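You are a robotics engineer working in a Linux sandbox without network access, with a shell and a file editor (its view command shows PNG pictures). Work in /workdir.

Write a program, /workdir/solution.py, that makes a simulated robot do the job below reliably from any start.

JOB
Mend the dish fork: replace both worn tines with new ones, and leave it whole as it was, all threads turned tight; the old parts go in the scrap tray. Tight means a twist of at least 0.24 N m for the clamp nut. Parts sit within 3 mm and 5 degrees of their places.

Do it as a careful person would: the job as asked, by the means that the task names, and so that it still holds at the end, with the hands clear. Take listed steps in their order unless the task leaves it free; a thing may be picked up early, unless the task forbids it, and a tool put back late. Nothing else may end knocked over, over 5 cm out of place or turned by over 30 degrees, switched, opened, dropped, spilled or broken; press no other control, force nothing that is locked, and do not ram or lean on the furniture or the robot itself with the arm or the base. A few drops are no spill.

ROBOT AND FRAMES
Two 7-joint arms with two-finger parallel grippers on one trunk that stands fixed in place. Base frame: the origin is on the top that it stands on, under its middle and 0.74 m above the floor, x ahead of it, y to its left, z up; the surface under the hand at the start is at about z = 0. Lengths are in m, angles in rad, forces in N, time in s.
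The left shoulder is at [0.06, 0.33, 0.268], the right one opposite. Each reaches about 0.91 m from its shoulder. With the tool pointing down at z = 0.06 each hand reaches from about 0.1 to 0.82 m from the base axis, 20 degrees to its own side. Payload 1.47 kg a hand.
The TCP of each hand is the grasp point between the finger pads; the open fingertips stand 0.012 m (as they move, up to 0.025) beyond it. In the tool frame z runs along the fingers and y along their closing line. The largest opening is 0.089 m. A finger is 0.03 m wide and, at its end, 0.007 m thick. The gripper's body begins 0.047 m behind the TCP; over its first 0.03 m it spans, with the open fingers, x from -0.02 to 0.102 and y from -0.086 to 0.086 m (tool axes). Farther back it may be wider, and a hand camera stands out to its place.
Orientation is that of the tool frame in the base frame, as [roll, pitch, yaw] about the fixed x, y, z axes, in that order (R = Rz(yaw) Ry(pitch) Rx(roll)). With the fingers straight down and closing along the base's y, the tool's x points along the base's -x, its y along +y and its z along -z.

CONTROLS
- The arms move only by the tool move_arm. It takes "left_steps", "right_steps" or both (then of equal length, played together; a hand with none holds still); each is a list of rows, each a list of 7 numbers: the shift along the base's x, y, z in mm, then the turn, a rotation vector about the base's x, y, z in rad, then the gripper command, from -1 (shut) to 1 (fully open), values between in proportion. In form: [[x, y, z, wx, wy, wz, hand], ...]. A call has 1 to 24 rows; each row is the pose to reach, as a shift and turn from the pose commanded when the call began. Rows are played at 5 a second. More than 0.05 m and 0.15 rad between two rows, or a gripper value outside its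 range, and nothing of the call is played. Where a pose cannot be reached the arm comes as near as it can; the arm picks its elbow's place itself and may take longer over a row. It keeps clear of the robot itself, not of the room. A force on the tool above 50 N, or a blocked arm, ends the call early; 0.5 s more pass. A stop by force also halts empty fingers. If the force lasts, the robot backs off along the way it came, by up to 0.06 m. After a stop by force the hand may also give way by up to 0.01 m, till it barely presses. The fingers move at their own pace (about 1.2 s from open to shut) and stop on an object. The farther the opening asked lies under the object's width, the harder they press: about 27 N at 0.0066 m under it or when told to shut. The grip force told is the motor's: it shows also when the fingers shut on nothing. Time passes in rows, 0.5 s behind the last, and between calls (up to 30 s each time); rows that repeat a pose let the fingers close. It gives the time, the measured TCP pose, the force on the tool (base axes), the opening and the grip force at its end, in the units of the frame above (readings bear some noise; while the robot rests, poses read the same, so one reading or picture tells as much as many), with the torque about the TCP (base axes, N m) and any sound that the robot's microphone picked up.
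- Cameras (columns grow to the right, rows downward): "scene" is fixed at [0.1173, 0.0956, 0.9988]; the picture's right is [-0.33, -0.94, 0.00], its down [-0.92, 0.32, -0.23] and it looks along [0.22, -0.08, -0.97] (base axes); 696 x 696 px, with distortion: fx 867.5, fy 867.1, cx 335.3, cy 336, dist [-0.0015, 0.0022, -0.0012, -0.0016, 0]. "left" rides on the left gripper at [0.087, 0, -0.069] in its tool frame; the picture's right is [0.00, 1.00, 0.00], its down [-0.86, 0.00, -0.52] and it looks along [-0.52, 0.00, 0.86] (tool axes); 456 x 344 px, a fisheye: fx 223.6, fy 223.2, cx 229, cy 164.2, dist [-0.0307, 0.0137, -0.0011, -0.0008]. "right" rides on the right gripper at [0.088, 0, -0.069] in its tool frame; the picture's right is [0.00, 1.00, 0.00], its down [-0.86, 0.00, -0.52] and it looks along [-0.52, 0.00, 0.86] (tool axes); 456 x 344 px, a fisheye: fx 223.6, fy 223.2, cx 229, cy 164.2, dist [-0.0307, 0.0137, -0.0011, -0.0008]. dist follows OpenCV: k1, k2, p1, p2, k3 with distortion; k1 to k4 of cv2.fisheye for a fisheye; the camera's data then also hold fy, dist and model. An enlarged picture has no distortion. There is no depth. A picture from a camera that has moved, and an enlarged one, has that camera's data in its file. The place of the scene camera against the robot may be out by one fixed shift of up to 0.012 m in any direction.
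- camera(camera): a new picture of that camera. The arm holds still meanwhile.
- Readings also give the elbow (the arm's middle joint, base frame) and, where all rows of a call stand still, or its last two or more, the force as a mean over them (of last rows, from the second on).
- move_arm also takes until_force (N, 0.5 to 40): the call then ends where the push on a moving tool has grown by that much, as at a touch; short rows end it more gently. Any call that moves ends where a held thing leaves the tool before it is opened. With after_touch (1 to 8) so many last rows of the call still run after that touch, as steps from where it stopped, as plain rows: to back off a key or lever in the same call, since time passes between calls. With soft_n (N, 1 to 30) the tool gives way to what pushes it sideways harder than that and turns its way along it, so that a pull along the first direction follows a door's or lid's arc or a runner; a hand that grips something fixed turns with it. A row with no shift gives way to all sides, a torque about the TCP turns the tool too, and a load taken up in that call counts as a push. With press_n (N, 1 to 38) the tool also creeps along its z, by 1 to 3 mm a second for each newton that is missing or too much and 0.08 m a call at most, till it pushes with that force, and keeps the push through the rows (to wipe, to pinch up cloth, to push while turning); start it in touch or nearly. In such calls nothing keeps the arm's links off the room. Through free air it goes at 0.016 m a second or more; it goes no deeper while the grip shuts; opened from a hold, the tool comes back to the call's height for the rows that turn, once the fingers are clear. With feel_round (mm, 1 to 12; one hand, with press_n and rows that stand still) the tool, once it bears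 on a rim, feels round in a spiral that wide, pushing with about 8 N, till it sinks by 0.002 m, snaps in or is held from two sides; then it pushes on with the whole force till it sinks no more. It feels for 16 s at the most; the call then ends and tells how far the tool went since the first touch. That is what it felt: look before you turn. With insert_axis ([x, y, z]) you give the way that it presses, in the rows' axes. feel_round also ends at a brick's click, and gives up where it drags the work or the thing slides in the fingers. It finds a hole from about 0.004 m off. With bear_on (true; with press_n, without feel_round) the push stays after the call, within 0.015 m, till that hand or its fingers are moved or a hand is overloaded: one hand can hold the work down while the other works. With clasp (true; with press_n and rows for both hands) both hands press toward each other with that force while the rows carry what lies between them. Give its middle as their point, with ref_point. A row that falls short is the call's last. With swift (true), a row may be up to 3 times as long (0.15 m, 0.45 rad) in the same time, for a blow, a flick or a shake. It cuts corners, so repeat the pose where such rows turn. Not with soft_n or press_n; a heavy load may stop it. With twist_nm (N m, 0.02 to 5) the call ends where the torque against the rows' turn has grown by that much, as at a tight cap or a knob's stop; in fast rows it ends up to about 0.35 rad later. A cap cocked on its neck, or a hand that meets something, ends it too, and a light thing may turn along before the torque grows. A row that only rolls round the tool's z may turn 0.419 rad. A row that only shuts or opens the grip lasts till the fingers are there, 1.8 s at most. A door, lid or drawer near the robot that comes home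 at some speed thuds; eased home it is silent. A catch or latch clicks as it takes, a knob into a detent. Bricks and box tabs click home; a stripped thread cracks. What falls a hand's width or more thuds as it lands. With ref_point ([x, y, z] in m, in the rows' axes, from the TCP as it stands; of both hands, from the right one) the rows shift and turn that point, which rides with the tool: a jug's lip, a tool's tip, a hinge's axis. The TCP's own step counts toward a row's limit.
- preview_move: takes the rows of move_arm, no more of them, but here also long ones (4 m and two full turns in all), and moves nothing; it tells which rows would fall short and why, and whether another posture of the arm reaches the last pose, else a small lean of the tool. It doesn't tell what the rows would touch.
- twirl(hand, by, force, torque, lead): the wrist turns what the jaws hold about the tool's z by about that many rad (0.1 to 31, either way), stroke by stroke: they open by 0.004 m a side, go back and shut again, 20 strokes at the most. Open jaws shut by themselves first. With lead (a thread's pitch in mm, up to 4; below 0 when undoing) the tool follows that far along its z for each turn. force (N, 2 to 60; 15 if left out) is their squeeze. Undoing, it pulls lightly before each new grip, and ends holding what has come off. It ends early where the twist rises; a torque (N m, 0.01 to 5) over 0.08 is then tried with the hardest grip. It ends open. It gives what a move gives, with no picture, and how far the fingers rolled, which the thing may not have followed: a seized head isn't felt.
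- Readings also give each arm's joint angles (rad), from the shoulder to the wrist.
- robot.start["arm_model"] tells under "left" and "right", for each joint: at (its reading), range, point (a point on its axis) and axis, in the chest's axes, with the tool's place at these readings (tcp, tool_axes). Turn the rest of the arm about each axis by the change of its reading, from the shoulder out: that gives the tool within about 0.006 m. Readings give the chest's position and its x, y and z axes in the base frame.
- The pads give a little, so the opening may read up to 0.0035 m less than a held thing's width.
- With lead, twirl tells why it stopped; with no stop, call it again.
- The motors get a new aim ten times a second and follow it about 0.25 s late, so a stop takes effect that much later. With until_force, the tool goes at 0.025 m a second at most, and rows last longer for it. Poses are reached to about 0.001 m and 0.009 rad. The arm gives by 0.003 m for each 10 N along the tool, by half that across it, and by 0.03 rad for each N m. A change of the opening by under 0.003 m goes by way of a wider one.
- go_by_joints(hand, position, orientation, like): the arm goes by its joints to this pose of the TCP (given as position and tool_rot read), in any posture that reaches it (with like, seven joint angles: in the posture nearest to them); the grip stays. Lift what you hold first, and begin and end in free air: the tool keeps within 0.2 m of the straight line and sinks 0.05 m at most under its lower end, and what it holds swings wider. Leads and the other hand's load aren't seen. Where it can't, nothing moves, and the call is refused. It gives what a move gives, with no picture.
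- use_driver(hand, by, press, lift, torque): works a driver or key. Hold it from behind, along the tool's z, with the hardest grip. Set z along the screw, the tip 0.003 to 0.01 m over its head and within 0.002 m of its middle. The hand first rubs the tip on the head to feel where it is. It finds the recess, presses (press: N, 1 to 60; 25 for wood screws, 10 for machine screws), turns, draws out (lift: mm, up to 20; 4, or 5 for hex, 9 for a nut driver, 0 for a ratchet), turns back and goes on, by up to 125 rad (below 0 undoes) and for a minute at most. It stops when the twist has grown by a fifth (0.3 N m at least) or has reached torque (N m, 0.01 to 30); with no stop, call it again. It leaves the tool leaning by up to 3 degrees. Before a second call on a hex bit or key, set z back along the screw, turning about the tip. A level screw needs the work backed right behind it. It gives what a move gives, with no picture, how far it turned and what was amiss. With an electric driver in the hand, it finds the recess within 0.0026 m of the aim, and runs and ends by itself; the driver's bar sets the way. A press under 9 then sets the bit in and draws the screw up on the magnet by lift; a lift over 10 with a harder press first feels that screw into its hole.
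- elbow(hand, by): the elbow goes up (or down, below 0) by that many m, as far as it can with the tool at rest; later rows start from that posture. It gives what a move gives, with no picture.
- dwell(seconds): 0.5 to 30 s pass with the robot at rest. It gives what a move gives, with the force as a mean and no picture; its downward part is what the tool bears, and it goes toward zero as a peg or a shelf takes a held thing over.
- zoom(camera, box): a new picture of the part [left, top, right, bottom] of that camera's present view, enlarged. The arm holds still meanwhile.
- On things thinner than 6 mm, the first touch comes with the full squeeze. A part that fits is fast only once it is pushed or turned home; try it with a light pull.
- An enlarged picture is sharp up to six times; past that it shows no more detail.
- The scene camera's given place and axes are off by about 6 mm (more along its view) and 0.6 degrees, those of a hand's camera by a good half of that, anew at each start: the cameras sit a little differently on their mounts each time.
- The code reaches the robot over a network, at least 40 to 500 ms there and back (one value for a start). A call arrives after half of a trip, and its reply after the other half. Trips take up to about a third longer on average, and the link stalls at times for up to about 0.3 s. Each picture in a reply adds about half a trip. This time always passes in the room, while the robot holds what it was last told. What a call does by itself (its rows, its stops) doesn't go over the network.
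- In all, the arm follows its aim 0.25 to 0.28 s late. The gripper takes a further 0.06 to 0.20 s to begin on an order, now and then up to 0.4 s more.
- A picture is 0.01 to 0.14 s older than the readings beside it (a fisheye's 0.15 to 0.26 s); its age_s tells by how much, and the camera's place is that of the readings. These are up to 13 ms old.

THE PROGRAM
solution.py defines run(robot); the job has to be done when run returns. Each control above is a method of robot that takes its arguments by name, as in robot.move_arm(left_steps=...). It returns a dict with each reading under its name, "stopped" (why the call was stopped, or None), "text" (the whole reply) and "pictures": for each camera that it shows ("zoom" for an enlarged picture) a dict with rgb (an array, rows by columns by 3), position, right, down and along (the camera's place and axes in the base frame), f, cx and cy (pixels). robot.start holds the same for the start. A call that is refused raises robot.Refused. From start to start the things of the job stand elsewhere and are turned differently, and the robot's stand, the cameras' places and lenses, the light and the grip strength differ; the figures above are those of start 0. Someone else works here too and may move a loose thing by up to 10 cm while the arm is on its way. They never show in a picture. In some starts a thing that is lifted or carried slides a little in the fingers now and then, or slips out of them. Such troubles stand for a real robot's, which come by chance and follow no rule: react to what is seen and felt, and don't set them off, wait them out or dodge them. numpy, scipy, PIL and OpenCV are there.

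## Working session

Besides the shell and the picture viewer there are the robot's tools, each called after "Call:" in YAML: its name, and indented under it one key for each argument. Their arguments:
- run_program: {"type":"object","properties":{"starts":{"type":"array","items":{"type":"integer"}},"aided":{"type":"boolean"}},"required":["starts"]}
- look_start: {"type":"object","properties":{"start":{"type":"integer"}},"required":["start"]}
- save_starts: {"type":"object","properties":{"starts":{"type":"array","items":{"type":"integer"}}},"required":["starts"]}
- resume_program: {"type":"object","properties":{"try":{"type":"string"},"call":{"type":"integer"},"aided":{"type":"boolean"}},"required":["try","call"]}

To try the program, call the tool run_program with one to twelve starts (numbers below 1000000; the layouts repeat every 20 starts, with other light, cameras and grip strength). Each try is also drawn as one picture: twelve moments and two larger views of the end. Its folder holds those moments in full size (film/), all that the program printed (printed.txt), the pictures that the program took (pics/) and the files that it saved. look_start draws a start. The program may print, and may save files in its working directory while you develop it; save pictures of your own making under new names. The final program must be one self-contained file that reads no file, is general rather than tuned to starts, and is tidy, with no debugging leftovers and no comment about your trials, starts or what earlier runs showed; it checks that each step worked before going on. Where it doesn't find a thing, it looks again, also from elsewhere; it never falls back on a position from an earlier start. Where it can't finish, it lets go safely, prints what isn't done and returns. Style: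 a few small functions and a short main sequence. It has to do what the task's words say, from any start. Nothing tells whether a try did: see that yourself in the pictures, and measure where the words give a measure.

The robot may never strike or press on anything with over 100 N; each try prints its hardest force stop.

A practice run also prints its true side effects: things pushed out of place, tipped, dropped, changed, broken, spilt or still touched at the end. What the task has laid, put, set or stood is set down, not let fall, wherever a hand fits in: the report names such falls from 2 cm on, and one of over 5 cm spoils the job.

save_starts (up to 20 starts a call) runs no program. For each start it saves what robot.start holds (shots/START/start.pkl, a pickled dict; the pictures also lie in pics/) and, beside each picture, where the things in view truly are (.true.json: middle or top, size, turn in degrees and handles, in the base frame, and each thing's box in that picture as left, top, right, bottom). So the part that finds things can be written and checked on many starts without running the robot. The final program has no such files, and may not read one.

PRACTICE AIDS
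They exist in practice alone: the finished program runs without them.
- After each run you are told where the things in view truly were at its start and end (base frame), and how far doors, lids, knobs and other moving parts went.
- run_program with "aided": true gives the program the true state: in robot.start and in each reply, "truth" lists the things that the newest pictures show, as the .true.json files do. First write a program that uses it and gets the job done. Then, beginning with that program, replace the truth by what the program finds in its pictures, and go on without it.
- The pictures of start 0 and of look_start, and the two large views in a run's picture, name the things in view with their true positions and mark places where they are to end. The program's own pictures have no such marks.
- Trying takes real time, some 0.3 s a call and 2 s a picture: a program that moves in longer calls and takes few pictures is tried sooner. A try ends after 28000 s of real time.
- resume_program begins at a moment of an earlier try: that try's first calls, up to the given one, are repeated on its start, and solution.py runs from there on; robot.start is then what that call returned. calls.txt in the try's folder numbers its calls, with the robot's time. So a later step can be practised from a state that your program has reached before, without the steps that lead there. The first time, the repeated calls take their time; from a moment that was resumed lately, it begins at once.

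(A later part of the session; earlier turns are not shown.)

```bash
cd /workdir && ls && wc -l dev/main.py && sed -n 1,420p dev/main.py
```

```text
dev
pics
runs
shots
solution.py
start0
tmp
1148 dev/main.py
"""Mend the dish fork: hood, nut and clamp plate off, worn tines to the scrap tray,
new tines onto the pins, then plate, nut and hood back on.

Lengths are in mm and angles in rad; poses are 4x4 matrices in the base frame.
The fork's frame has its origin on the table under the stud and x along the tines.
A part's frame has its origin on its underside; a tine's lies between its two holes.
"""
import contextlib
import functools
import itertools
from collections import namedtuple

import cv2
import numpy as np
from scipy.ndimage import gaussian_filter, map_coordinates
from scipy.optimize import least_squares
from scipy.spatial.transform import Rotation

PITCH = 1.25            # of the stud's thread
THREAD = 8.3            # the nut meets the thread this far above its seat
TWIST = 0.36            # N m on the clamp nut
SEAT_Z, PLATE_Z, NUT_Z, HOOD_Z = 45.0, 57.0, 67.0, 37.0
PIN_TOP, STUD_TOP, FORK_TOP = 63.5, 80.0, 94.0
TINE_Y = 26.0
WIDE_OPEN = 89.0
HOVER = 60.0            # the hand camera looks at a part from this far over its grasp
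TRIES = 6
SURVEY_Z = 290.0
WRIST_REACH = (142.0, 600.0)  # from the shoulder
DOWN = np.diag([-1.0, 1.0, -1.0, 1.0])
FACES = np.vstack([np.eye(3), -np.eye(3)])
inv = np.linalg.inv


class Trouble(Exception):
    """A step did not come out as it should."""


# ---------------------------------------------------------------- geometry

def pose(x=0.0, y=0.0, z=0.0, yaw=0.0):
    return offset([x, y, z, 0.0, 0.0, yaw])


def offset(steps):
    """Poses from shifts and rotation vectors (six numbers each)."""
    steps = np.asarray(steps, float)
    frames = np.zeros(steps.shape[:-1] + (4, 4))
    frames[..., :3, :3] = Rotation.from_rotvec(steps[..., 3:]).as_matrix()
    frames[..., :3, 3] = steps[..., :3]
    frames[..., 3, 3] = 1.0
    return frames


def apply(frame, points):
    return np.asarray(points, float) @ frame[:3, :3].T + frame[:3, 3]


def apply_all(frames, points):
    return points @ frames[:, :3, :3].transpose(0, 2, 1) + frames[:, None, :3, 3]


def unit(vectors):
    return vectors / (np.linalg.norm(vectors, axis=-1, keepdims=True) + 1e-9)


def difference(goal, frame):
    """Shift and rotation vector, in base axes, that take frame to goal."""
    turn = Rotation.from_matrix(goal[:3, :3] @ frame[:3, :3].T).as_rotvec()
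    return np.r_[goal[:3, 3] - frame[:3, 3], turn]


def stepped(frame, step):
    moved = offset([0, 0, 0, *step[3:]]) @ frame
    moved[:3, 3] = frame[:3, 3] + step[:3]
    return moved


def at_height(frame, z):
    return pose(z=z - frame[2, 3]) @ frame


def heading(frame):
    return np.arctan2(frame[1, 0], frame[0, 0])


def face_up(frame):
    """The axis of a frame that points most nearly up."""
    return FACES[np.argmax(FACES @ frame[2, :3])]


def wrap(angle):
    return (angle + np.pi) % (2 * np.pi) - np.pi


def apart(a, b):
    return float(np.hypot(*(a[:2, 3] - b[:2, 3])))


def grid(*axes):
    return np.stack(np.meshgrid(*axes, indexing="ij"), -1).reshape(-1, len(axes))


def box_points(box, spacing):
    return grid(*[np.linspace(lo, hi, 2 + int((hi - lo) / spacing)) for lo, hi in zip(*box)])


def clearance(points, solids):
    """Distance of each point from the nearest of the (frame, boxes) solids."""
    least = np.full(len(points), np.inf)
    for frame, boxes in solids:
        local = apply(inv(frame), points)
        for lo, hi in boxes:
            outside = np.maximum(np.maximum(lo - local, local - hi), 0)
            least = np.minimum(least, np.linalg.norm(outside, axis=1))
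    return least


def hidden(points, eye, boxes):
    """Which points lie behind one of the boxes as seen from eye."""
    rays = eye - points + 1e-9
    blocked = np.zeros(len(points), bool)
    for lo, hi in boxes:
        a, b = (lo + 0.2 - points) / rays, (hi - 0.2 - points) / rays
        enter, leave = np.minimum(a, b).max(1), np.maximum(a, b).min(1)
        blocked |= (leave > enter) & (leave > 0) & (enter < 1)
    return blocked


# ---------------------------------------------------------------- shapes

def box(x0, x1, y0, y1, z0, z1):
    return np.array([[x0, y0, z0], [x1, y1, z1]], float)


def box_edges(corners, spacing=4.0, lowest=-1.0, rounding=0.0):
    """Samples of a box's edges: point, tangent, the normals of the two faces, and rounding."""
    axes, rows = np.eye(3), []
    for a, side_b, side_c in itertools.product(range(3), (0, 1), (0, 1)):
        b, c = (a + 1) % 3, (a + 2) % 3
        rest = corners[side_b, b] * axes[b] + corners[side_c, c] * axes[c]
        for along in np.arange(corners[0, a] + 3, corners[1, a] - 2.9, spacing):
            rows.append(np.r_[rest + along * axes[a], axes[a],
                              (2 * side_b - 1) * axes[b], (2 * side_c - 1) * axes[c], rounding])
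    rows = np.array(rows)
    return rows[rows[:, 2] > lowest]


def ring(x, y, z, radius, face=1, count=16, lobes=0.0, rounding=None):
    """Samples of a circle on the upper or lower face; with rounding, of that face's lobed rim."""
    angle = np.arange(count) * 2 * np.pi / count
    out = np.stack([np.cos(angle), np.sin(angle), 0 * angle], 1)
    normal = np.tile([0.0, 0.0, face], (count, 1))
    r = (radius - lobes * np.cos(12 * angle))[:, None]
    tangent = unit(np.cross([0, 0, 1], out) + out * 12 * lobes * np.sin(12 * angle)[:, None] / r)
    other = normal if rounding is None else np.cross(tangent, [0, 0, 1])
    return np.hstack([[x, y, z] + r * out, tangent, normal, other, np.full((count, 1), rounding or 0.0)])


def hood_edges():
    """A rounded shell, open below, with a notch in each long side."""
    shell, notch = box_edges(HOOD_BOX, rounding=2.0), box_edges(NOTCH, lowest=1)
    shell = shell[(shell[:, 2] > 1) | (abs(shell[:, 1]) > NOTCH[1, 1])]
    notch = notch[notch[:, 3] == 0]
    notch[:, 6:12] = np.tile(np.sign(notch[:, :3]) * [1, 0, 0], 2)
    return [shell, notch]


class Shape:
    """The edges that show in a picture, the boxes that hide some, and the outer box.

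    The fingers can close on the box body. The shape is the same in each of its twins' poses.
    """

    def __init__(self, edges, boxes, outer, colour, turns=1, flips=1, body=None):
        self.edges, self.boxes, self.outer, self.colour = np.vstack(edges), boxes, outer, colour
        self.middle, self.body = outer.mean(0), boxes[0] if body is None else body
        self.twins = [pose(*self.middle, 2 * np.pi * turn / turns) @ offset([0, 0, 0, np.pi * flip, 0, 0])
                      @ pose(*-self.middle) for flip in range(flips) for turn in range(turns)]

    def lying(self, up):
        """Its pose with its own direction up on top, on the level 0 and centred on the origin."""
        frame = np.eye(4)
        frame[:3, :3] = Rotation.align_vectors([[0, 0, 1]], [up])[0].as_matrix()
        corners = apply(frame, box_points(self.outer, np.inf))
        return pose(*-corners.mean(0)[:2], -corners[:, 2].min()) @ frame


HOOD_BOX = box(-27.5, 27.5, -45.5, 45.5, 0, 56)
NOTCH = box(-27.5, 27.5, -38, 38, 0, 22)
PLATE_BOX = box(-21, 21, -38, 38, 0, 10)
NUT_BOX = box(-15.5, 15.5, -15.5, 15.5, 0, 18)
TINE_BOX = box(-22, 200, -10, 10, 0, 17)
TINE_BAR = box(-22, 200, -10, 10, 0, 12)
TINE_LIP = box(190, 200, -10, 10, 0, 17)
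TRAY_BOX = box(-135, 135, -60, 60, 0, 30)
TRAY_WALLS = [box(-135, 135, y, y + 4, 0, 30) for y in (-60, 56)] + \
             [box(x, x + 4, -60, 60, 0, 30) for x in (-135, 131)]
BASE_PLATE = box(-99.6, 170, -49.5, 49.5, 0, 5)
TABS = box(-71.6, -48.3, -71.5, 71.5, 0, 5)
BLOCK = box(-33.6, 27.9, -45.5, 45.5, 5, HOOD_Z)
REST = box(142.5, 157.8, -41.8, 41.8, 5, SEAT_Z)
STAND = [BASE_PLATE, TABS, BLOCK, REST, box(-24, 24, -43, 43, 5, SEAT_Z),
         box(-77, -69, -46, 46, 5, FORK_TOP), box(-69, -54, -36, 36, 8, 82),
         box(-54, -27.6, -18, 18, 28, 65), box(-4, 4, -4, 4, 5, STUD_TOP)]

TINE_EDGES = [box_edges(TINE_BAR, 6.0, rounding=0.5)] + [ring(x, 0, 6 + 6 * face, 3.3, face, 24)
                                                         for x in (-12, 12) for face in (1, -1)]
HOLES = [(0, 0, 4.7)] + [(x, y, 3.35) for x in (-12, 12) for y in (-TINE_Y, TINE_Y)]
HOOD = Shape(hood_edges(), [box(-26.5, 26.5, -44.5, 44.5, 22, 55)], HOOD_BOX, "white", 2,
             body=box(-27.5, 27.5, -45.5, 45.5, 22, 56))
PLATE = Shape([box_edges(PLATE_BOX)] + [ring(x, y, 5 + 5 * face, radius, face)
                                        for x, y, radius in HOLES for face in (1, -1)],
              [PLATE_BOX], PLATE_BOX, "grey", 2, 2)
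NUT = Shape([ring(0, 0, 17.9, 15.6, 1, 72, 0.48, 1.6), ring(0, 0, 4.2, 15.6, -1, 72, 0.48, 1.6),
             ring(0, 0, 17.1, 4.55, 1, 24), ring(0, 0, 17.1, 6.25, 1, 24),
             ring(0, 0, 0, 7, -1, 24, rounding=0.0), ring(0, 0, 0, 4.55, -1, 24)],
            [box(-10, 10, -10, 10, 5, 16)], NUT_BOX, "red", 12, body=box(-15.5, 15.5, -15.5, 15.5, 4, 18))
NEW_TINE = Shape(TINE_EDGES, [TINE_BAR, TINE_LIP], TINE_BOX, "blue")
WORN_TINE = Shape(TINE_EDGES, [TINE_BAR, TINE_LIP], TINE_BOX, "tan")
TRAY = Shape([box_edges(TRAY_BOX, 8.0, lowest=29)], TRAY_WALLS, TRAY_BOX, "red", 2)


def whole_fork():
    """The fork as it stands at first, with its hood and tines on."""
    tines = [TINE_BAR + [0, y, SEAT_Z] for y in (-TINE_Y, TINE_Y)]
    edges = [box_edges(b, 5.0, lowest=b[1, 2] - 1) for b in (BASE_PLATE, TABS, BLOCK, REST)]
    hood = box_edges(HOOD_BOX + [0, 0, HOOD_Z], 3.0, HOOD_Z + 1, rounding=2.0)
    return Shape(edges + [hood], STAND + tines + [HOOD.boxes[0] + [0, 0, HOOD_Z]],
                 box(-100, 170, -72, 72, 0, FORK_TOP), "tan")


WRIST = pose(z=-247)   # in the tool's frame


def fingertip(opening):
    """How far the fingertips stand beyond the TCP; they swing on 55 mm links."""
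    return float(np.sqrt(55.0 ** 2 - (opening / 2 - 9) ** 2) - 30)


def finger_boxes(opening):
    tip, boxes = fingertip(opening), []
    for thick, near, far in ((7.5, 0, 13), (14, 13, 38), (21, 38, 50), (33, 50, 62), (46, 62, 95)):
        y0, y1 = opening / 2, opening / 2 + thick
        boxes += [box(-15, 15, y0, y1, tip - far, tip - near),
                  box(-15, 15, -y1, -y0, tip - far, tip - near)]
    return boxes + [box(-33, 33, -53, 53, -150, -47)]


@functools.cache
def gripper_points(opening):
    """Points all over the fingers, the gripper's body and its camera."""
    boxes = finger_boxes(opening) + [box(70, 114, -17, 17, -100, -60)]
    return np.vstack([box_points(b, 7.0) for b in boxes])


# ---------------------------------------------------------------- seeing

def log_colour(rgb):
    """Red and blue against green, and brightness, on a log scale."""
    light = np.log(rgb.astype(np.float32) + 4)
    return np.dstack([light[..., 0] - light[..., 1], light[..., 2] - light[..., 1], light[..., 1]])


def table_colour(rgb):
    """The colour of the green table top in this camera."""
    colour = log_colour(rgb).reshape(-1, 3)
    colour = colour[colour[:, 2] > 4]
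    greenest = np.median(colour[np.argsort(colour[:, 0] + 2 * colour[:, 1])[:len(colour) // 10]], 0)
    return np.median(colour[(abs(colour - greenest)[:, :2] < 0.1).all(1)], 0)


def colour_masks(colour):
    """Sorts colours, given against the table's, into those of the things."""
    red, blue, light = np.moveaxis(colour, -1, 0)
    masks = {"table": (abs(red) < 0.12) & (abs(blue) < 0.09) & (light > -0.6) & (light < 0.3),
             "blue": (blue > 0.28) & (blue + 0.35 * light > 0.22) & (red < 0.3),
             "tan": (red > 0.27) & (red < 0.65) & (blue < -0.07),
             "red": red > 0.7,
             "white": (red > 0.16) & (red < 0.5) & (abs(blue) < 0.09) & (light > 0.2)}
    masks["grey"] = ((red > 0.05) & (red < 0.6) & (blue > -0.12) & (light > -0.55)
                     & ~masks["table"] & ~masks["blue"])
    return masks


def sample(image, pixels):
    pixels = pixels.astype(np.float32)
    return cv2.remap(image, pixels[..., 0], pixels[..., 1], cv2.INTER_LINEAR,
                     borderMode=cv2.BORDER_CONSTANT, borderValue=(np.nan,) * 3)


def level_grid(centre, radius, z, cell):
    """Points on a level plane in square cells, rows along x."""
    steps = np.arange(-radius, radius + 1, cell)
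    return grid(centre[0] + steps, centre[1] + steps, [z]).reshape(len(steps), -1, 3)


class View:
    """A picture of a hand's camera, with where the hand and its fingers were."""

    def __init__(self, picture, hand):
        self.picture, self.hand, self.tool = picture, hand, hand.tool
        self.gripper = (hand.tool, finger_boxes(hand.opening))
        self.tone = cv2.GaussianBlur(np.sqrt(picture["rgb"].astype(np.float32) / 255), (0, 0), 0.8)

    @property
    def camera(self):
        return self.tool @ self.hand.mount

    def pixels(self, points):
        """Where points, given in the camera's frame, lie in the picture."""
        p, (x, y, z) = self.picture, np.moveaxis(points, -1, 0)
        if p.get("model") == "fisheye":
            r = np.hypot(x, y) + 1e-9
            angle = np.minimum(np.arctan2(r, z), 1.6)
            scale = angle * np.polyval([*p["dist"][::-1], 1.0], angle ** 2) / r
        else:
            scale = 1 / np.maximum(z, 1.0)
        return np.stack([p["cx"] + p["f"] * x * scale, p["cy"] + p.get("fy", p["f"]) * y * scale], -1)

    def project(self, edges, frames):
        """For each pose: the edge samples' pixels, their normals there, and which face the camera."""
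        relative = inv(self.camera) @ frames
        pixels = self.pixels(apply_all(relative, edges[:, :3]))
        tangent = self.pixels(apply_all(relative, edges[:, :3] + 0.1 * edges[:, 3:6])) - pixels
        rays = inv(relative)[:, None, :3, 3] - edges[:, :3]
        facing = np.maximum((rays * edges[:, 6:9]).sum(2), (rays * edges[:, 9:12]).sum(2)) > 0
        return pixels, unit(tangent[..., ::-1] * [-1, 1]), facing

    def colours(self, points):
        """The colour masks at rows of points."""
        pixels = self.pixels(apply(inv(self.camera), points))
        return colour_masks(sample(log_colour(self.picture["rgb"]), pixels) - self.hand.table)

    def evidence(self, shape, points):
        """1 where a point shows in the shape's colour, -1 where bare table shows."""
        masks = self.colours(points)
        return masks[shape.colour].astype(np.float32) - masks["table"]

    def visible(self, shape, placed, solids):
        """The shape's edge samples that this view should show, rounded edges where they are seen."""
        eye, edges = apply(inv(placed), self.camera[:3, 3]), shape.edges.copy()
        points, tangent, first, second, rounding = np.split(edges, [3, 6, 9, 12], axis=1)
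        outline = unit(np.cross(tangent, eye - points))
        outline *= np.sign((outline * (first + second)).sum(1, keepdims=True))
        crease = np.minimum(((eye - points) * first).sum(1), ((eye - points) * second).sum(1)) > 0
        points += rounding * (np.where(crease[:, None], unit(first + second), outline) - first - second)
        (pixels,), _, (facing,) = self.project(edges, placed[None])
        inside = ((pixels > 3) & (pixels < np.array(self.tone.shape[1::-1]) - 4)).all(1)
        edges = edges[facing & inside]
        for frame, boxes in [(placed, shape.boxes), self.gripper, *solids]:
            local = inv(frame) @ placed
            edges = edges[~hidden(apply(local, edges[:, :3]), apply(local, eye), boxes)]
        return edges

    def per_mm(self, point):
        return self.picture["f"] / max(apply(inv(self.camera), point)[2], 60.0)

    def edge_scores(self, edges, frames, blur):
        """For each of many poses, how much edge the picture has where the shape would."""
        blur = max(blur * self.per_mm(frames[0, :3, 3]), 1.0)
        tone = cv2.GaussianBlur(self.tone, (0, 0), blur)
        gx, gy = (cv2.Sobel(tone, -1, i, 1 - i, scale=blur / 8) for i in (1, 0))
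        tensor = np.dstack([(gx * gx).sum(2), (gx * gy).sum(2), (gy * gy).sum(2)])
        scores = []
        for batch in np.array_split(frames, 1 + len(frames) // 500):
            pixels, normals, facing = self.project(edges, batch)
            xx, xy, yy = np.moveaxis(np.nan_to_num(sample(tensor, pixels)), -1, 0)
            nx, ny = np.moveaxis(normals, -1, 0)
            across = xx * nx * nx + 2 * xy * nx * ny + yy * ny * ny
            strength = np.sqrt(abs(across)) - np.sqrt(abs(xx + yy - across))
            scores.append((np.sqrt(np.clip(strength / 0.03, 0, 1)) * facing).sum(1) / (facing.sum(1) + 1))
        return np.concatenate(scores)

    def edges_near(self, edges, placed, reach):
        """The picture's edge across each sample, up to about reach mm off: place, normal, weight."""
        (pixels,), (normals,), _ = self.project(edges, placed[None])
        reach = max(reach * self.per_mm(placed[:3, 3]), 1.5)
        steps = np.arange(-2 * reach, 2 * reach + 0.1, 0.25)
        profile = sample(self.tone, pixels[:, None] + steps[:, None] * normals[:, None])
        slope = np.nan_to_num(np.linalg.norm(profile[:, 6:] - profile[:, :-6], axis=2))
        peak = (slope[:, 1:-1] >= slope[:, 2:]) & (slope[:, 1:-1] > slope[:, :-2])
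        slope, steps = slope[:, 1:-1] * peak, steps[4:-4]
        best = (slope * np.exp(-(steps / reach) ** 2)).argmax(1)
        strength = slope[np.arange(len(best)), best]
        return pixels + steps[best, None] * normals, normals, np.clip(strength / 0.04 - 0.2, 0, 1)


def spot(views, shape, centre, radius, z):
    """Rough poses of upright things with the shape's colour and outline on the level z, best first."""
    cell, size = 3.0, shape.outer[1] - shape.outer[0]
    points = level_grid(centre, radius, z + 0.7 * size[2], cell)
    evidence = np.clip(sum(view.evidence(shape, points) for view in views), -1, 1)
    around_origin = level_grid((0, 0), cell * int(size.max() / 4), 0, cell)
    best, turn = np.full(evidence.shape, -9.0), np.zeros(evidence.shape)
    for yaw in np.arange(0, np.pi, 8 / size.max()):
        beyond = (abs(apply(pose(yaw=-yaw), around_origin)) - size / 2)[..., :2].max(-1)
        inner, around = beyond < 0, (beyond > 1.5) & (beyond < 12)
        kernel = (inner / inner.sum() - around / around.sum()).astype(np.float32)
        score = cv2.filter2D(evidence, -1, kernel, borderType=cv2.BORDER_CONSTANT)
        turn[score > best] = yaw
        best = np.maximum(best, score)
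    best[cv2.blur((evidence > 0).astype(np.float32), (5, 5)) < 0.05] -= 0.3
    found = []
    while best.max() > 0.75 and len(found) < 4:
        index = np.unravel_index(best.argmax(), best.shape)
        middle = pose(*points[index][:2], z, turn[index])
        found.append(middle @ pose(-shape.middle[0]))
        best[(abs(apply(inv(middle), points)[..., :2]) < 0.75 * size[:2]).all(-1)] = -9
    return found


def align(views, shape, placed, reaches, pivot, spread, solids=(), mount=False):
    """Draws the shape's edges onto those in the views; gives its pose and the share that agree.

    The pose may change about the frame pivot, on the axes where spread is not zero.
    With mount, the camera's place on the hand is found along with it.
    """
    hand, free = views[0].hand, np.flatnonzero(spread)
    scale = np.r_[np.asarray(spread)[free], [4.0] * 3 * mount, [0.008] * 3 * mount]
```

```bash
cd /workdir && sed -n 420,800p dev/main.py
```

```text
    scale = np.r_[np.asarray(spread)[free], [4.0] * 3 * mount, [0.008] * 3 * mount]
    start, start_mount, x = placed, hand.mount, np.zeros(len(scale))

    def unpack(x):
        step = np.zeros(6)
        step[free] = (x * scale)[:len(free)]
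        camera = start_mount @ offset((x * scale)[len(free):]) if mount else start_mount
        return pivot @ offset(step) @ inv(pivot) @ start, camera

    def misses(x):
        frame, camera = unpack(x)
        return np.concatenate([
            ((view.pixels(apply(inv(view.tool @ camera) @ frame, edges[:, :3])) - found) * normals).sum(1)
            / per_mm for view, per_mm, edges, found, normals, _ in pairs])

    for reach in reaches:
        seen = [(view, view.visible(shape, placed, solids)) for view in views]
        pairs = [(view, view.per_mm(start[:3, 3]), edges, *view.edges_near(edges, placed, reach))
                 for view, edges in seen if len(edges) > 20]
        if not pairs:
            return start, 0.0
        weight = np.concatenate([pair[-1] for pair in pairs])
        x = least_squares(lambda x: np.r_[misses(x) * weight, 0.3 * x], x,
                          loss="cauchy", f_scale=reach / 3, max_nfev=8).x
        placed, hand.mount = unpack(x)
    return placed, float(np.mean((abs(misses(x)) < 0.45) & (weight > 0.1)))


def locate(view, shape, guess, pivot, spread, solids=()):
    """Searches the poses within spread of guess; gives the best and the share of edges met."""
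    edges = view.visible(shape, guess, solids)
    if len(edges) <= 20:
        return guess, 0.0
    lever = np.percentile(np.linalg.norm(apply(inv(pivot) @ guess, edges[:, :3]), axis=1), 80)
    levers, cell = np.array([1, 1, 1, lever, lever, lever]), 1.2
    while np.prod(2 * (levers * spread // cell) + 1) > 8000:
        cell *= 1.1
    cells = grid(*[np.arange(-n, n + 1) for n in levers * spread // cell])
    frames = pivot @ offset(cells * cell / levers) @ inv(pivot) @ guess
    scores, fits = view.edge_scores(edges, frames, cell / 2), []
    while len(fits) < 3 and scores.max() > 0:
        best = scores.argmax()
        fits.append(align([view], shape, frames[best], (cell, 0.8, 0.5), pivot, spread, solids))
        scores[abs(cells - cells[best]).max(1) <= 1] = 0
    return max(fits, key=lambda fit: fit[1], default=(guess, 0.0))


def hunt(views, shape, last, solids):
    """Finds a thing that lies any way up near its last pose; gives the pose and the share of edges met.

    Random poses are bred by how well colour and edges agree with them in all the views.
    """
    random, cell, middle = np.random.default_rng(), 4.0, pose(*shape.middle)
    voxels = np.stack([level_grid((last @ middle)[:, 3], 220, z, cell) for z in np.arange(0, 150, cell)], 2)
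    flat = voxels.reshape(len(voxels), -1, 3)
    field = np.mean([view.evidence(shape, flat) for view in views], 0).ravel()
    field[clearance(flat.reshape(-1, 3), solids) == 0] = -1
    field = gaussian_filter(field.reshape(voxels.shape[:3]), 0.7)
    edges = shape.edges[::1 + len(shape.edges) // 130]
    inner, corners = edges[::2, :3] - 2 * (edges[::2, 6:9] + edges[::2, 9:12]), box_points(shape.outer, np.inf)
    quarters = offset(np.c_[np.zeros((24, 3)), Rotation.create_group("O").as_rotvec()])
    lever = np.r_[1, 1, 1, np.linalg.norm(np.cross(np.eye(3), shape.outer[1] - shape.middle), axis=1)]

    likely = np.clip(field.ravel() - 0.3, 1e-4, 1) ** 3
    starts = flat.reshape(-1, 3)[random.choice(len(likely), 20000, p=likely / likely.sum())]
    yaws = random.uniform(-np.pi, np.pi, (len(starts), 1)) * [0, 0, 1]
    frames = offset(np.c_[starts, yaws]) @ random.choice(quarters, len(starts)) @ inv(middle)
    frames[::2, 2, 3] = -99
    frames[:6000] = last @ middle @ offset(random.normal(size=(6000, 6)) * 12 / lever) @ inv(middle)
    frames[:6000, 2, 3] *= random.random(6000)
    for step in (12, 9, 7, 5, 4, 3, 2.5, 2, 1.5):
        frames[:, 2, 3] -= np.minimum(apply_all(frames, corners)[..., 2].min(1), 0)
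        cells = (apply_all(frames, inner) - voxels[0, 0, 0]) / cell
        scores = map_coordinates(field, np.moveaxis(cells, -1, 0), order=1).mean(1)
        fair = np.argsort(-scores)[:3000]
        scores = scores[fair] + 2 * np.mean([view.edge_scores(edges, frames[fair], step / 3) for view in views], 0)
        frames = frames[fair[np.argsort(-scores)]]
        niches = np.round(apply_all(frames, corners[:3]).reshape(len(frames), -1) / 12)
        best = frames[np.sort(np.unique(niches, axis=0, return_index=True)[1])[:150]]
        steps = random.normal(size=(4500, 6)) * random.uniform(0, step, (4500, 1)) / lever
        turns = np.where(random.random((4500, 1, 1)) < 0.2, random.choice(quarters, 4500), np.eye(4))
        frames = np.vstack([best, best[(150 * random.random(4500) ** 2).astype(int) % len(best)]
                            @ middle @ offset(steps) @ turns @ inv(middle)])
    fits = [align(views, shape, frame, (2.5, 1.5, 1.0, 0.7), frame @ middle, (6, 6, 6, 0.2, 0.2, 0.2), solids)
            for frame in [last, *best[:8]]]
    return max(fits, key=lambda fit: fit[1])


def solve_mount(views, guesses, shape):
    """The fork's pose and the camera's place on the hand that fit all views at once."""
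    hand = views[0].hand
    rows = np.vstack([np.hstack([view.camera[:3, :3], -np.eye(3)[:, :2]]) for view in views])
    fit = np.linalg.lstsq(rows, -np.concatenate([guess[:3, 3] for guess in guesses]), rcond=None)[0]
    hand.mount = hand.mount @ pose(*fit[:3])
    fork = pose(*fit[3:], 0, np.angle(sum(np.exp(1j * heading(guess)) for guess in guesses)))
    return align(views, shape, fork, (1.5, 1.0, 0.7, 0.5), fork, (5, 5, 0, 0, 0, 0.03), mount=True)


# ---------------------------------------------------------------- moving

class Hand:
    """One arm: its readings, the pose it was last told, its camera and what it holds."""

    def __init__(self, robot, side):
        self.robot, self.side, self.held, self.skyline = robot, side, None, FORK_TOP
        self.read(robot.start)
        self.aim, self.asked = self.tool, self.opening
        self.shoulder = 1000 * np.array(robot.start["arm_model"][side]["point"][0][:2])
        picture = robot.start["pictures"][side]
        camera = pose(*1000 * np.asarray(picture["position"]))
        camera[:3, :3] = np.column_stack([picture["right"], picture["down"], picture["along"]])
        self.mount, self.table = inv(self.tool) @ camera, table_colour(picture["rgb"])
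        self.first_view = View(picture, self)

    def read(self, reply):
        reading = {key[len(self.side) + 1:]: value for key, value in reply.items()
                   if key.startswith(self.side + "_")}
        self.tool = pose(*1000 * np.array(reading["position"]))
        self.tool[:3, :3] = Rotation.from_euler("xyz", reading["tool_rot"]).as_matrix()
        self.opening, self.squeeze = 1000 * reading["opening"], reading["grasp_force"]
        self.joints = reading["joint angles"]
        return reply["stopped"]

    def bearing(self, frame):
        x, y = frame[:2, 3] - self.shoulder
        return np.arctan2(y, x)

    def radius(self, frame):
        return np.hypot(*(frame[:2, 3] - self.shoulder))

    def wrist_turn(self, tool):
        """How far the camera points away from the line out of the shoulder."""
        return abs(wrap(heading(tool) - self.bearing(tool)))

    def reaches(self, tool):
        wrist = tool @ WRIST
        span = np.hypot(self.radius(wrist) - 76, wrist[2, 3] - 268)
        return WRIST_REACH[0] < span < WRIST_REACH[1] and self.wrist_turn(tool) < np.pi - 0.2

    def path(self, goal, stride):
        """Poses from the aim to goal, swung round the shoulder, within the wrist's range."""
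        swing = wrap(self.bearing(goal) - self.bearing(self.aim))
        turn = wrap(heading(goal) - heading(self.aim))
        wrist = self.joints[6] + turn - swing
        if abs(wrist) > 3.25 and abs(turn - swing) > 0.3:
            turn -= 2 * np.pi * np.sign(wrist)
        tilt = Rotation.from_matrix((inv(pose(yaw=turn) @ self.aim) @ goal)[:3, :3]).as_rotvec()
        radii, rise = [self.radius(self.aim), self.radius(goal)], goal[2, 3] - self.aim[2, 3]
        length = np.linalg.norm([swing * max(radii), radii[1] - radii[0], rise])
        count = int(max(length / stride, (abs(turn) + np.linalg.norm(tilt)) / 0.13)) + 1
        frames = []
        for share in np.arange(1, count + 1) / count:
            frames.append(pose(yaw=share * turn) @ self.aim @ offset([0, 0, 0, *(share * tilt)]))
            angle, radius = self.bearing(self.aim) + share * swing, np.interp(share, (0, 1), radii)
            frames[-1][:2, 3] = self.shoulder + radius * np.array([np.cos(angle), np.sin(angle)])
            frames[-1][2, 3] = self.aim[2, 3] + share * rise
        return frames

    def play(self, frames, **options):
        """Runs through the poses; gives the reason if it was stopped on the way."""
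        grip = float(np.clip(2 * self.asked / WIDE_OPEN - 1, -1, 1))
        for first in range(0, len(frames), 24):
            batch = frames[first:first + 24]
            rows = [[*difference(frame, self.aim).tolist(), grip] for frame in batch]
            stopped = self.read(self.robot.move_arm(**{self.side + "_steps": rows}, **options))
            self.aim = self.tool if stopped or "press_n" in options else batch[-1]
            self.check_load()
            if stopped:
                return stopped
        return None

    def move(self, goal, opening=None, stride=None):
        """Goes through free air, gently when loaded, and checks that it has arrived."""
        self.asked = self.asked if opening is None else opening
        stopped = self.play(self.path(goal, stride or (22.0 if self.held else 35.0)) + [goal])
        miss = difference(self.tool, self.aim)
        if stopped or np.linalg.norm(miss[:3]) > 6 or np.linalg.norm(miss[3:]) > 0.06:
            self.aim = self.tool
            raise Trouble(f"the {self.side} hand did not arrive ({stopped})")
        self.aim = stepped(self.aim, 0.35 * miss)

    def settle(self, goal, point=(0, 0, 0), within=0.5):
        """Moves to goal until a point that rides with the tool is truly over its place."""
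        for _ in range(5):
            self.move(goal, stride=12.0)
            miss = apply(goal, point) - apply(self.tool, point)
            if np.hypot(*miss[:2]) < within and np.linalg.norm(difference(goal, self.tool)[3:]) < 0.009:
                return

    def lower(self, z, force=4.0):
        """Goes straight down to z, or until it touches."""
        self.play(self.path(at_height(self.aim, z), 2.0), until_force=force)

    def rise(self, z, stride=None):
        if self.aim[2, 3] < z - 1:
            self.move(at_height(self.aim, z), stride=stride)

    def travel(self, goal, opening=None):
        """Up over everything on the table, across, and down to goal."""
        step = difference(goal, self.aim)
        if np.hypot(*step[:2]) > 10 or np.linalg.norm(step[3:]) > 0.15:
            points = gripper_points(0)
            if self.held:
                points = np.vstack([points, self.held.corners(0, self.held.in_hand)])
            height = self.skyline + 20 - min((points @ tool[2, :3]).min() for tool in (self.aim, goal))
            self.rise(height)
            self.move(at_height(goal, max(height, goal[2, 3])), opening)
            if abs(self.joints[1]) > 0.15 and abs(self.joints[2]) > 0.45:
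                self.read(self.robot.elbow(hand=self.side, by=0.3))
        if abs(difference(goal, self.aim)[:3]).max() > 1 or opening not in (None, self.asked):
            self.move(goal, opening)

    def park(self):
        """Swings out to its own side, high up and out of the other arm's way."""
        angle = 0.9 * np.sign(self.shoulder[1])
        goal = pose(yaw=angle - self.bearing(self.aim)) @ self.aim
        goal[:3, 3] = [*self.shoulder + 290 * np.array([np.cos(angle), np.sin(angle)]), 350]
        self.rise(350)
        self.move(goal)

    def set_fingers(self, opening):
        self.asked = opening
        self.play([self.aim, self.aim])

    def let_go(self, opening):
        """Opens, and draws back along the fingers."""
        self.held = None
        self.set_fingers(opening)
        self.move(self.aim @ pose(z=-HOVER), stride=15.0)

    def grips(self, width):
        return abs(self.opening - width + 1) < 3.5 and self.squeeze > 8

    def check_load(self):
        part = self.held
        if part and not self.grips(part.grasp.width):
            self.held, part.lost, part.pose = None, True, self.tool @ part.in_hand
            raise Trouble(f"the {part.name} has left the fingers")

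    def get_clear(self):
        self.play(self.path(self.aim @ pose(z=-30), 6.0), until_force=15)

    def twirl(self, turns, **options):
        reply = self.robot.twirl(hand=self.side, by=2 * np.pi * turns,
                                 lead=float(np.sign(turns)) * PITCH, **options)
        stopped = self.read(reply)
        self.aim, self.asked = self.tool, self.opening
        return stopped or ""

    def look(self, points=None):
        """A picture of the whole view, or an enlarged one that takes in the points."""
        if points is None:
            return View(self.robot.camera(camera=self.side)["pictures"][self.side], self)
        pixels = self.first_view.pixels(apply(inv(self.tool @ self.mount), points))
        first, last = np.array([[45, 2], [411, 290]])
        corners = [*np.clip(pixels.min(0), first, last - 40), *np.clip(pixels.max(0), first + 40, last)]
        return View(self.robot.zoom(camera=self.side, box=[int(v) for v in corners])["pictures"]["zoom"], self)


# ---------------------------------------------------------------- the parts

# The tool's pose in the part's frame, the part's width there, the opening to come with,
# and how the part is then to lie when set down (None for a grasp that fits it to the fork).
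Grasp = namedtuple("Grasp", "tool width opening lay")


def upright_grasps(width, opening, tip_height, places, yaws):
    """Grasps from above with the fingertips so high over the part's underside."""
    return [Grasp(pose(x, 0, tip_height + fingertip(width), yaw) @ DOWN, width, opening, None)
            for x in places for yaw in yaws]


def reach_in(shape, up, side, lean, lay, floor=2.0, shift=0.0):
    """Two grasps from the side up, leaning toward side, with the fingertips clear of both opposite faces."""
    closing, along = np.cross(up, side), -np.cos(lean) * up - np.sin(lean) * side
    size = shape.body[1] - shape.body[0]
    width, tip = abs(closing @ size), shape.body.mean(0) + up * abs(up @ size) / 2 + side * shift + 30 * along
    for face, share in [(up, np.sin(lean))] + [(side, np.cos(lean))] * int(lean > 0):
        tip = tip + face * max((shape.outer @ face).min() + floor + 15 * share - tip @ face, 0)
    for sign in (1, -1):
        tool = pose(*tip - fingertip(width) * along)
        tool[:3, :3] = np.column_stack([sign * np.cross(closing, along), sign * closing, along])
        yield Grasp(tool, width, min(width + 11, WIDE_OPEN), lay)


class Part:
    """A loose part: its shape, where it was last seen, and the ways to grasp it."""

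    def __init__(self, name, shape, placed, grasps=()):
        self.name, self.shape, self.pose, self.grasps = name, shape, placed, list(grasps)
        self.grasp = self.in_hand = None
        self.lost, self.misses = False, 0

    @property
    def middle(self):
        return apply(self.pose, self.shape.middle)

    def corners(self, margin, placed=None):
        outer = self.shape.outer + np.array([[-margin, -margin, 0], [margin, margin, 0]])
        return apply(self.pose if placed is None else placed, box_points(outer, 40.0))

    def off_place(self, goal):
        """Distance of its middle from where it belongs, and the angle that it is out."""
        return (np.linalg.norm(self.middle - apply(goal, self.shape.middle)),
                min(np.linalg.norm(difference(goal @ twin, self.pose)[3:]) for twin in self.shape.twins))

    def found_at(self, placed):
        """Takes the twin of a pose that is most nearly upright and turned as before."""
        self.lost = False
        self.pose = max((placed @ twin for twin in self.shape.twins), key=lambda frame: (
            2 * abs(frame[2, :3]).max() + frame[2, 2] + 0.001 * np.trace(frame[:3, :3].T @ self.pose[:3, :3])))

    def ways(self, placed):
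        """The grasps that lead on when it lies so, and those that only move it elsewhere."""
        shape, up = self.shape, face_up(placed)
        size = shape.body[1] - shape.body[0]
        sides = [side for side in FACES if side @ up == 0 and abs(np.cross(up, side) @ size) < 80]
        shifts = (0, 25, 50, 75) if size[0] > 150 else (0,)
        moving = [grasp for floor in (2.0, 7.0) for shift in shifts for side in sides
                  for grasp in reach_in(shape, up, side, 0.0, shape.lying(up), floor, shift)]
        if up[2] > 0:
            return self.grasps, moving
        if size[0] > 150:
            # Set down half rolled over, a bar that lay on its side falls flat.
            return [grasp._replace(opening=grasp.width + 6) for side in sides if up[1] for grasp in reach_in(
                shape, up, side, 0.0, shape.lying(0.95 * up + FACES[2]), 12.5)], moving
        best = max(side[2] for side in sides)
        return [grasp for lean in np.radians([45, 30, 60]) for side in sides if side[2] == best
                for grasp in reach_in(shape, up, side, lean, shape.lying(side))], moving


def tine(name, shape, placed):
    grasps = [grasp for opening, tip in ((33, 1.5), (27, 1.5), (27, 7)) for grasp in
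              upright_grasps(20, opening, tip, (70, 56, 84, 98), [0])
              + upright_grasps(20, opening, tip, (108, 94, 122, 136, 150), [np.pi])]
    return Part(name, shape, placed, grasps)


def yaw_spread(part):
    return np.pi / 12 if part.shape is NUT else 0.07


class Bench:
    """The fork, the parts around it and the hand that works on them."""

    def __init__(self, robot):
        self.hand, self.spare = Hand(robot, "left"), Hand(robot, "right")
        self.fork, self.room, self.parts, self.bad_places = None, None, [], []

    def solids(self, but=None):
        return [(self.fork, STAND)] + [(part.pose, part.shape.boxes) for part in self.parts
                                       if part is not but and part is not self.hand.held]

    # ---- finding

    def overlook(self, point, count=4, height=SURVEY_Z):
        """Takes the camera over a point on the table, to one side of it after another."""
        hand, tools = self.hand, []
        for turn in np.pi * np.array([0, 0.5, 1, -0.5, 0.25, -0.75, -0.25, 0.75]):
            tool = pose(*point[:2], height, hand.bearing(pose(*point)) + np.pi / 2 + turn) \
                @ pose(20 - 0.45 * height) @ DOWN
            radius = hand.radius(tool)
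            tool[:2, 3] = hand.shoulder + (tool[:2, 3] - hand.shoulder) * np.clip(radius, 260, 600) / radius
            tool[0, 3] = min(tool[0, 3], 420)
            tools += [tool] * hand.reaches(tool)
        for tool in tools[:count]:
            hand.rise(height)
            hand.travel(tool, None if hand.held else WIDE_OPEN)
            yield hand

    def glimpse_fork(self, view):
        """The fork's rough pose from its two worn tines and the hood at one end of them."""
        bars = Shape(TINE_EDGES, [TINE_BAR], box(0, 170, -10, 10, 0, 12), "tan")
        found = [bar @ pose(85) for bar in spot([view], bars, (300, 0), 600, SEAT_Z)]
        for a, b in itertools.combinations(found, 2):
            along, across = apply(inv(a), b[:3, 3])[:2]
            if abs(abs(across) - 2 * TINE_Y) < 10 and abs(along) < 60:
                middle = a @ pose(along / 2, across / 2, -SEAT_Z)
                ends = [middle @ pose(yaw=yaw) @ pose(-114) for yaw in (0, np.pi)]
                white = [view.colours(level_grid(end[:, 3], 24, FORK_TOP, 3.0))["white"].mean() for end in ends]
                if max(white) > 0.3:
```

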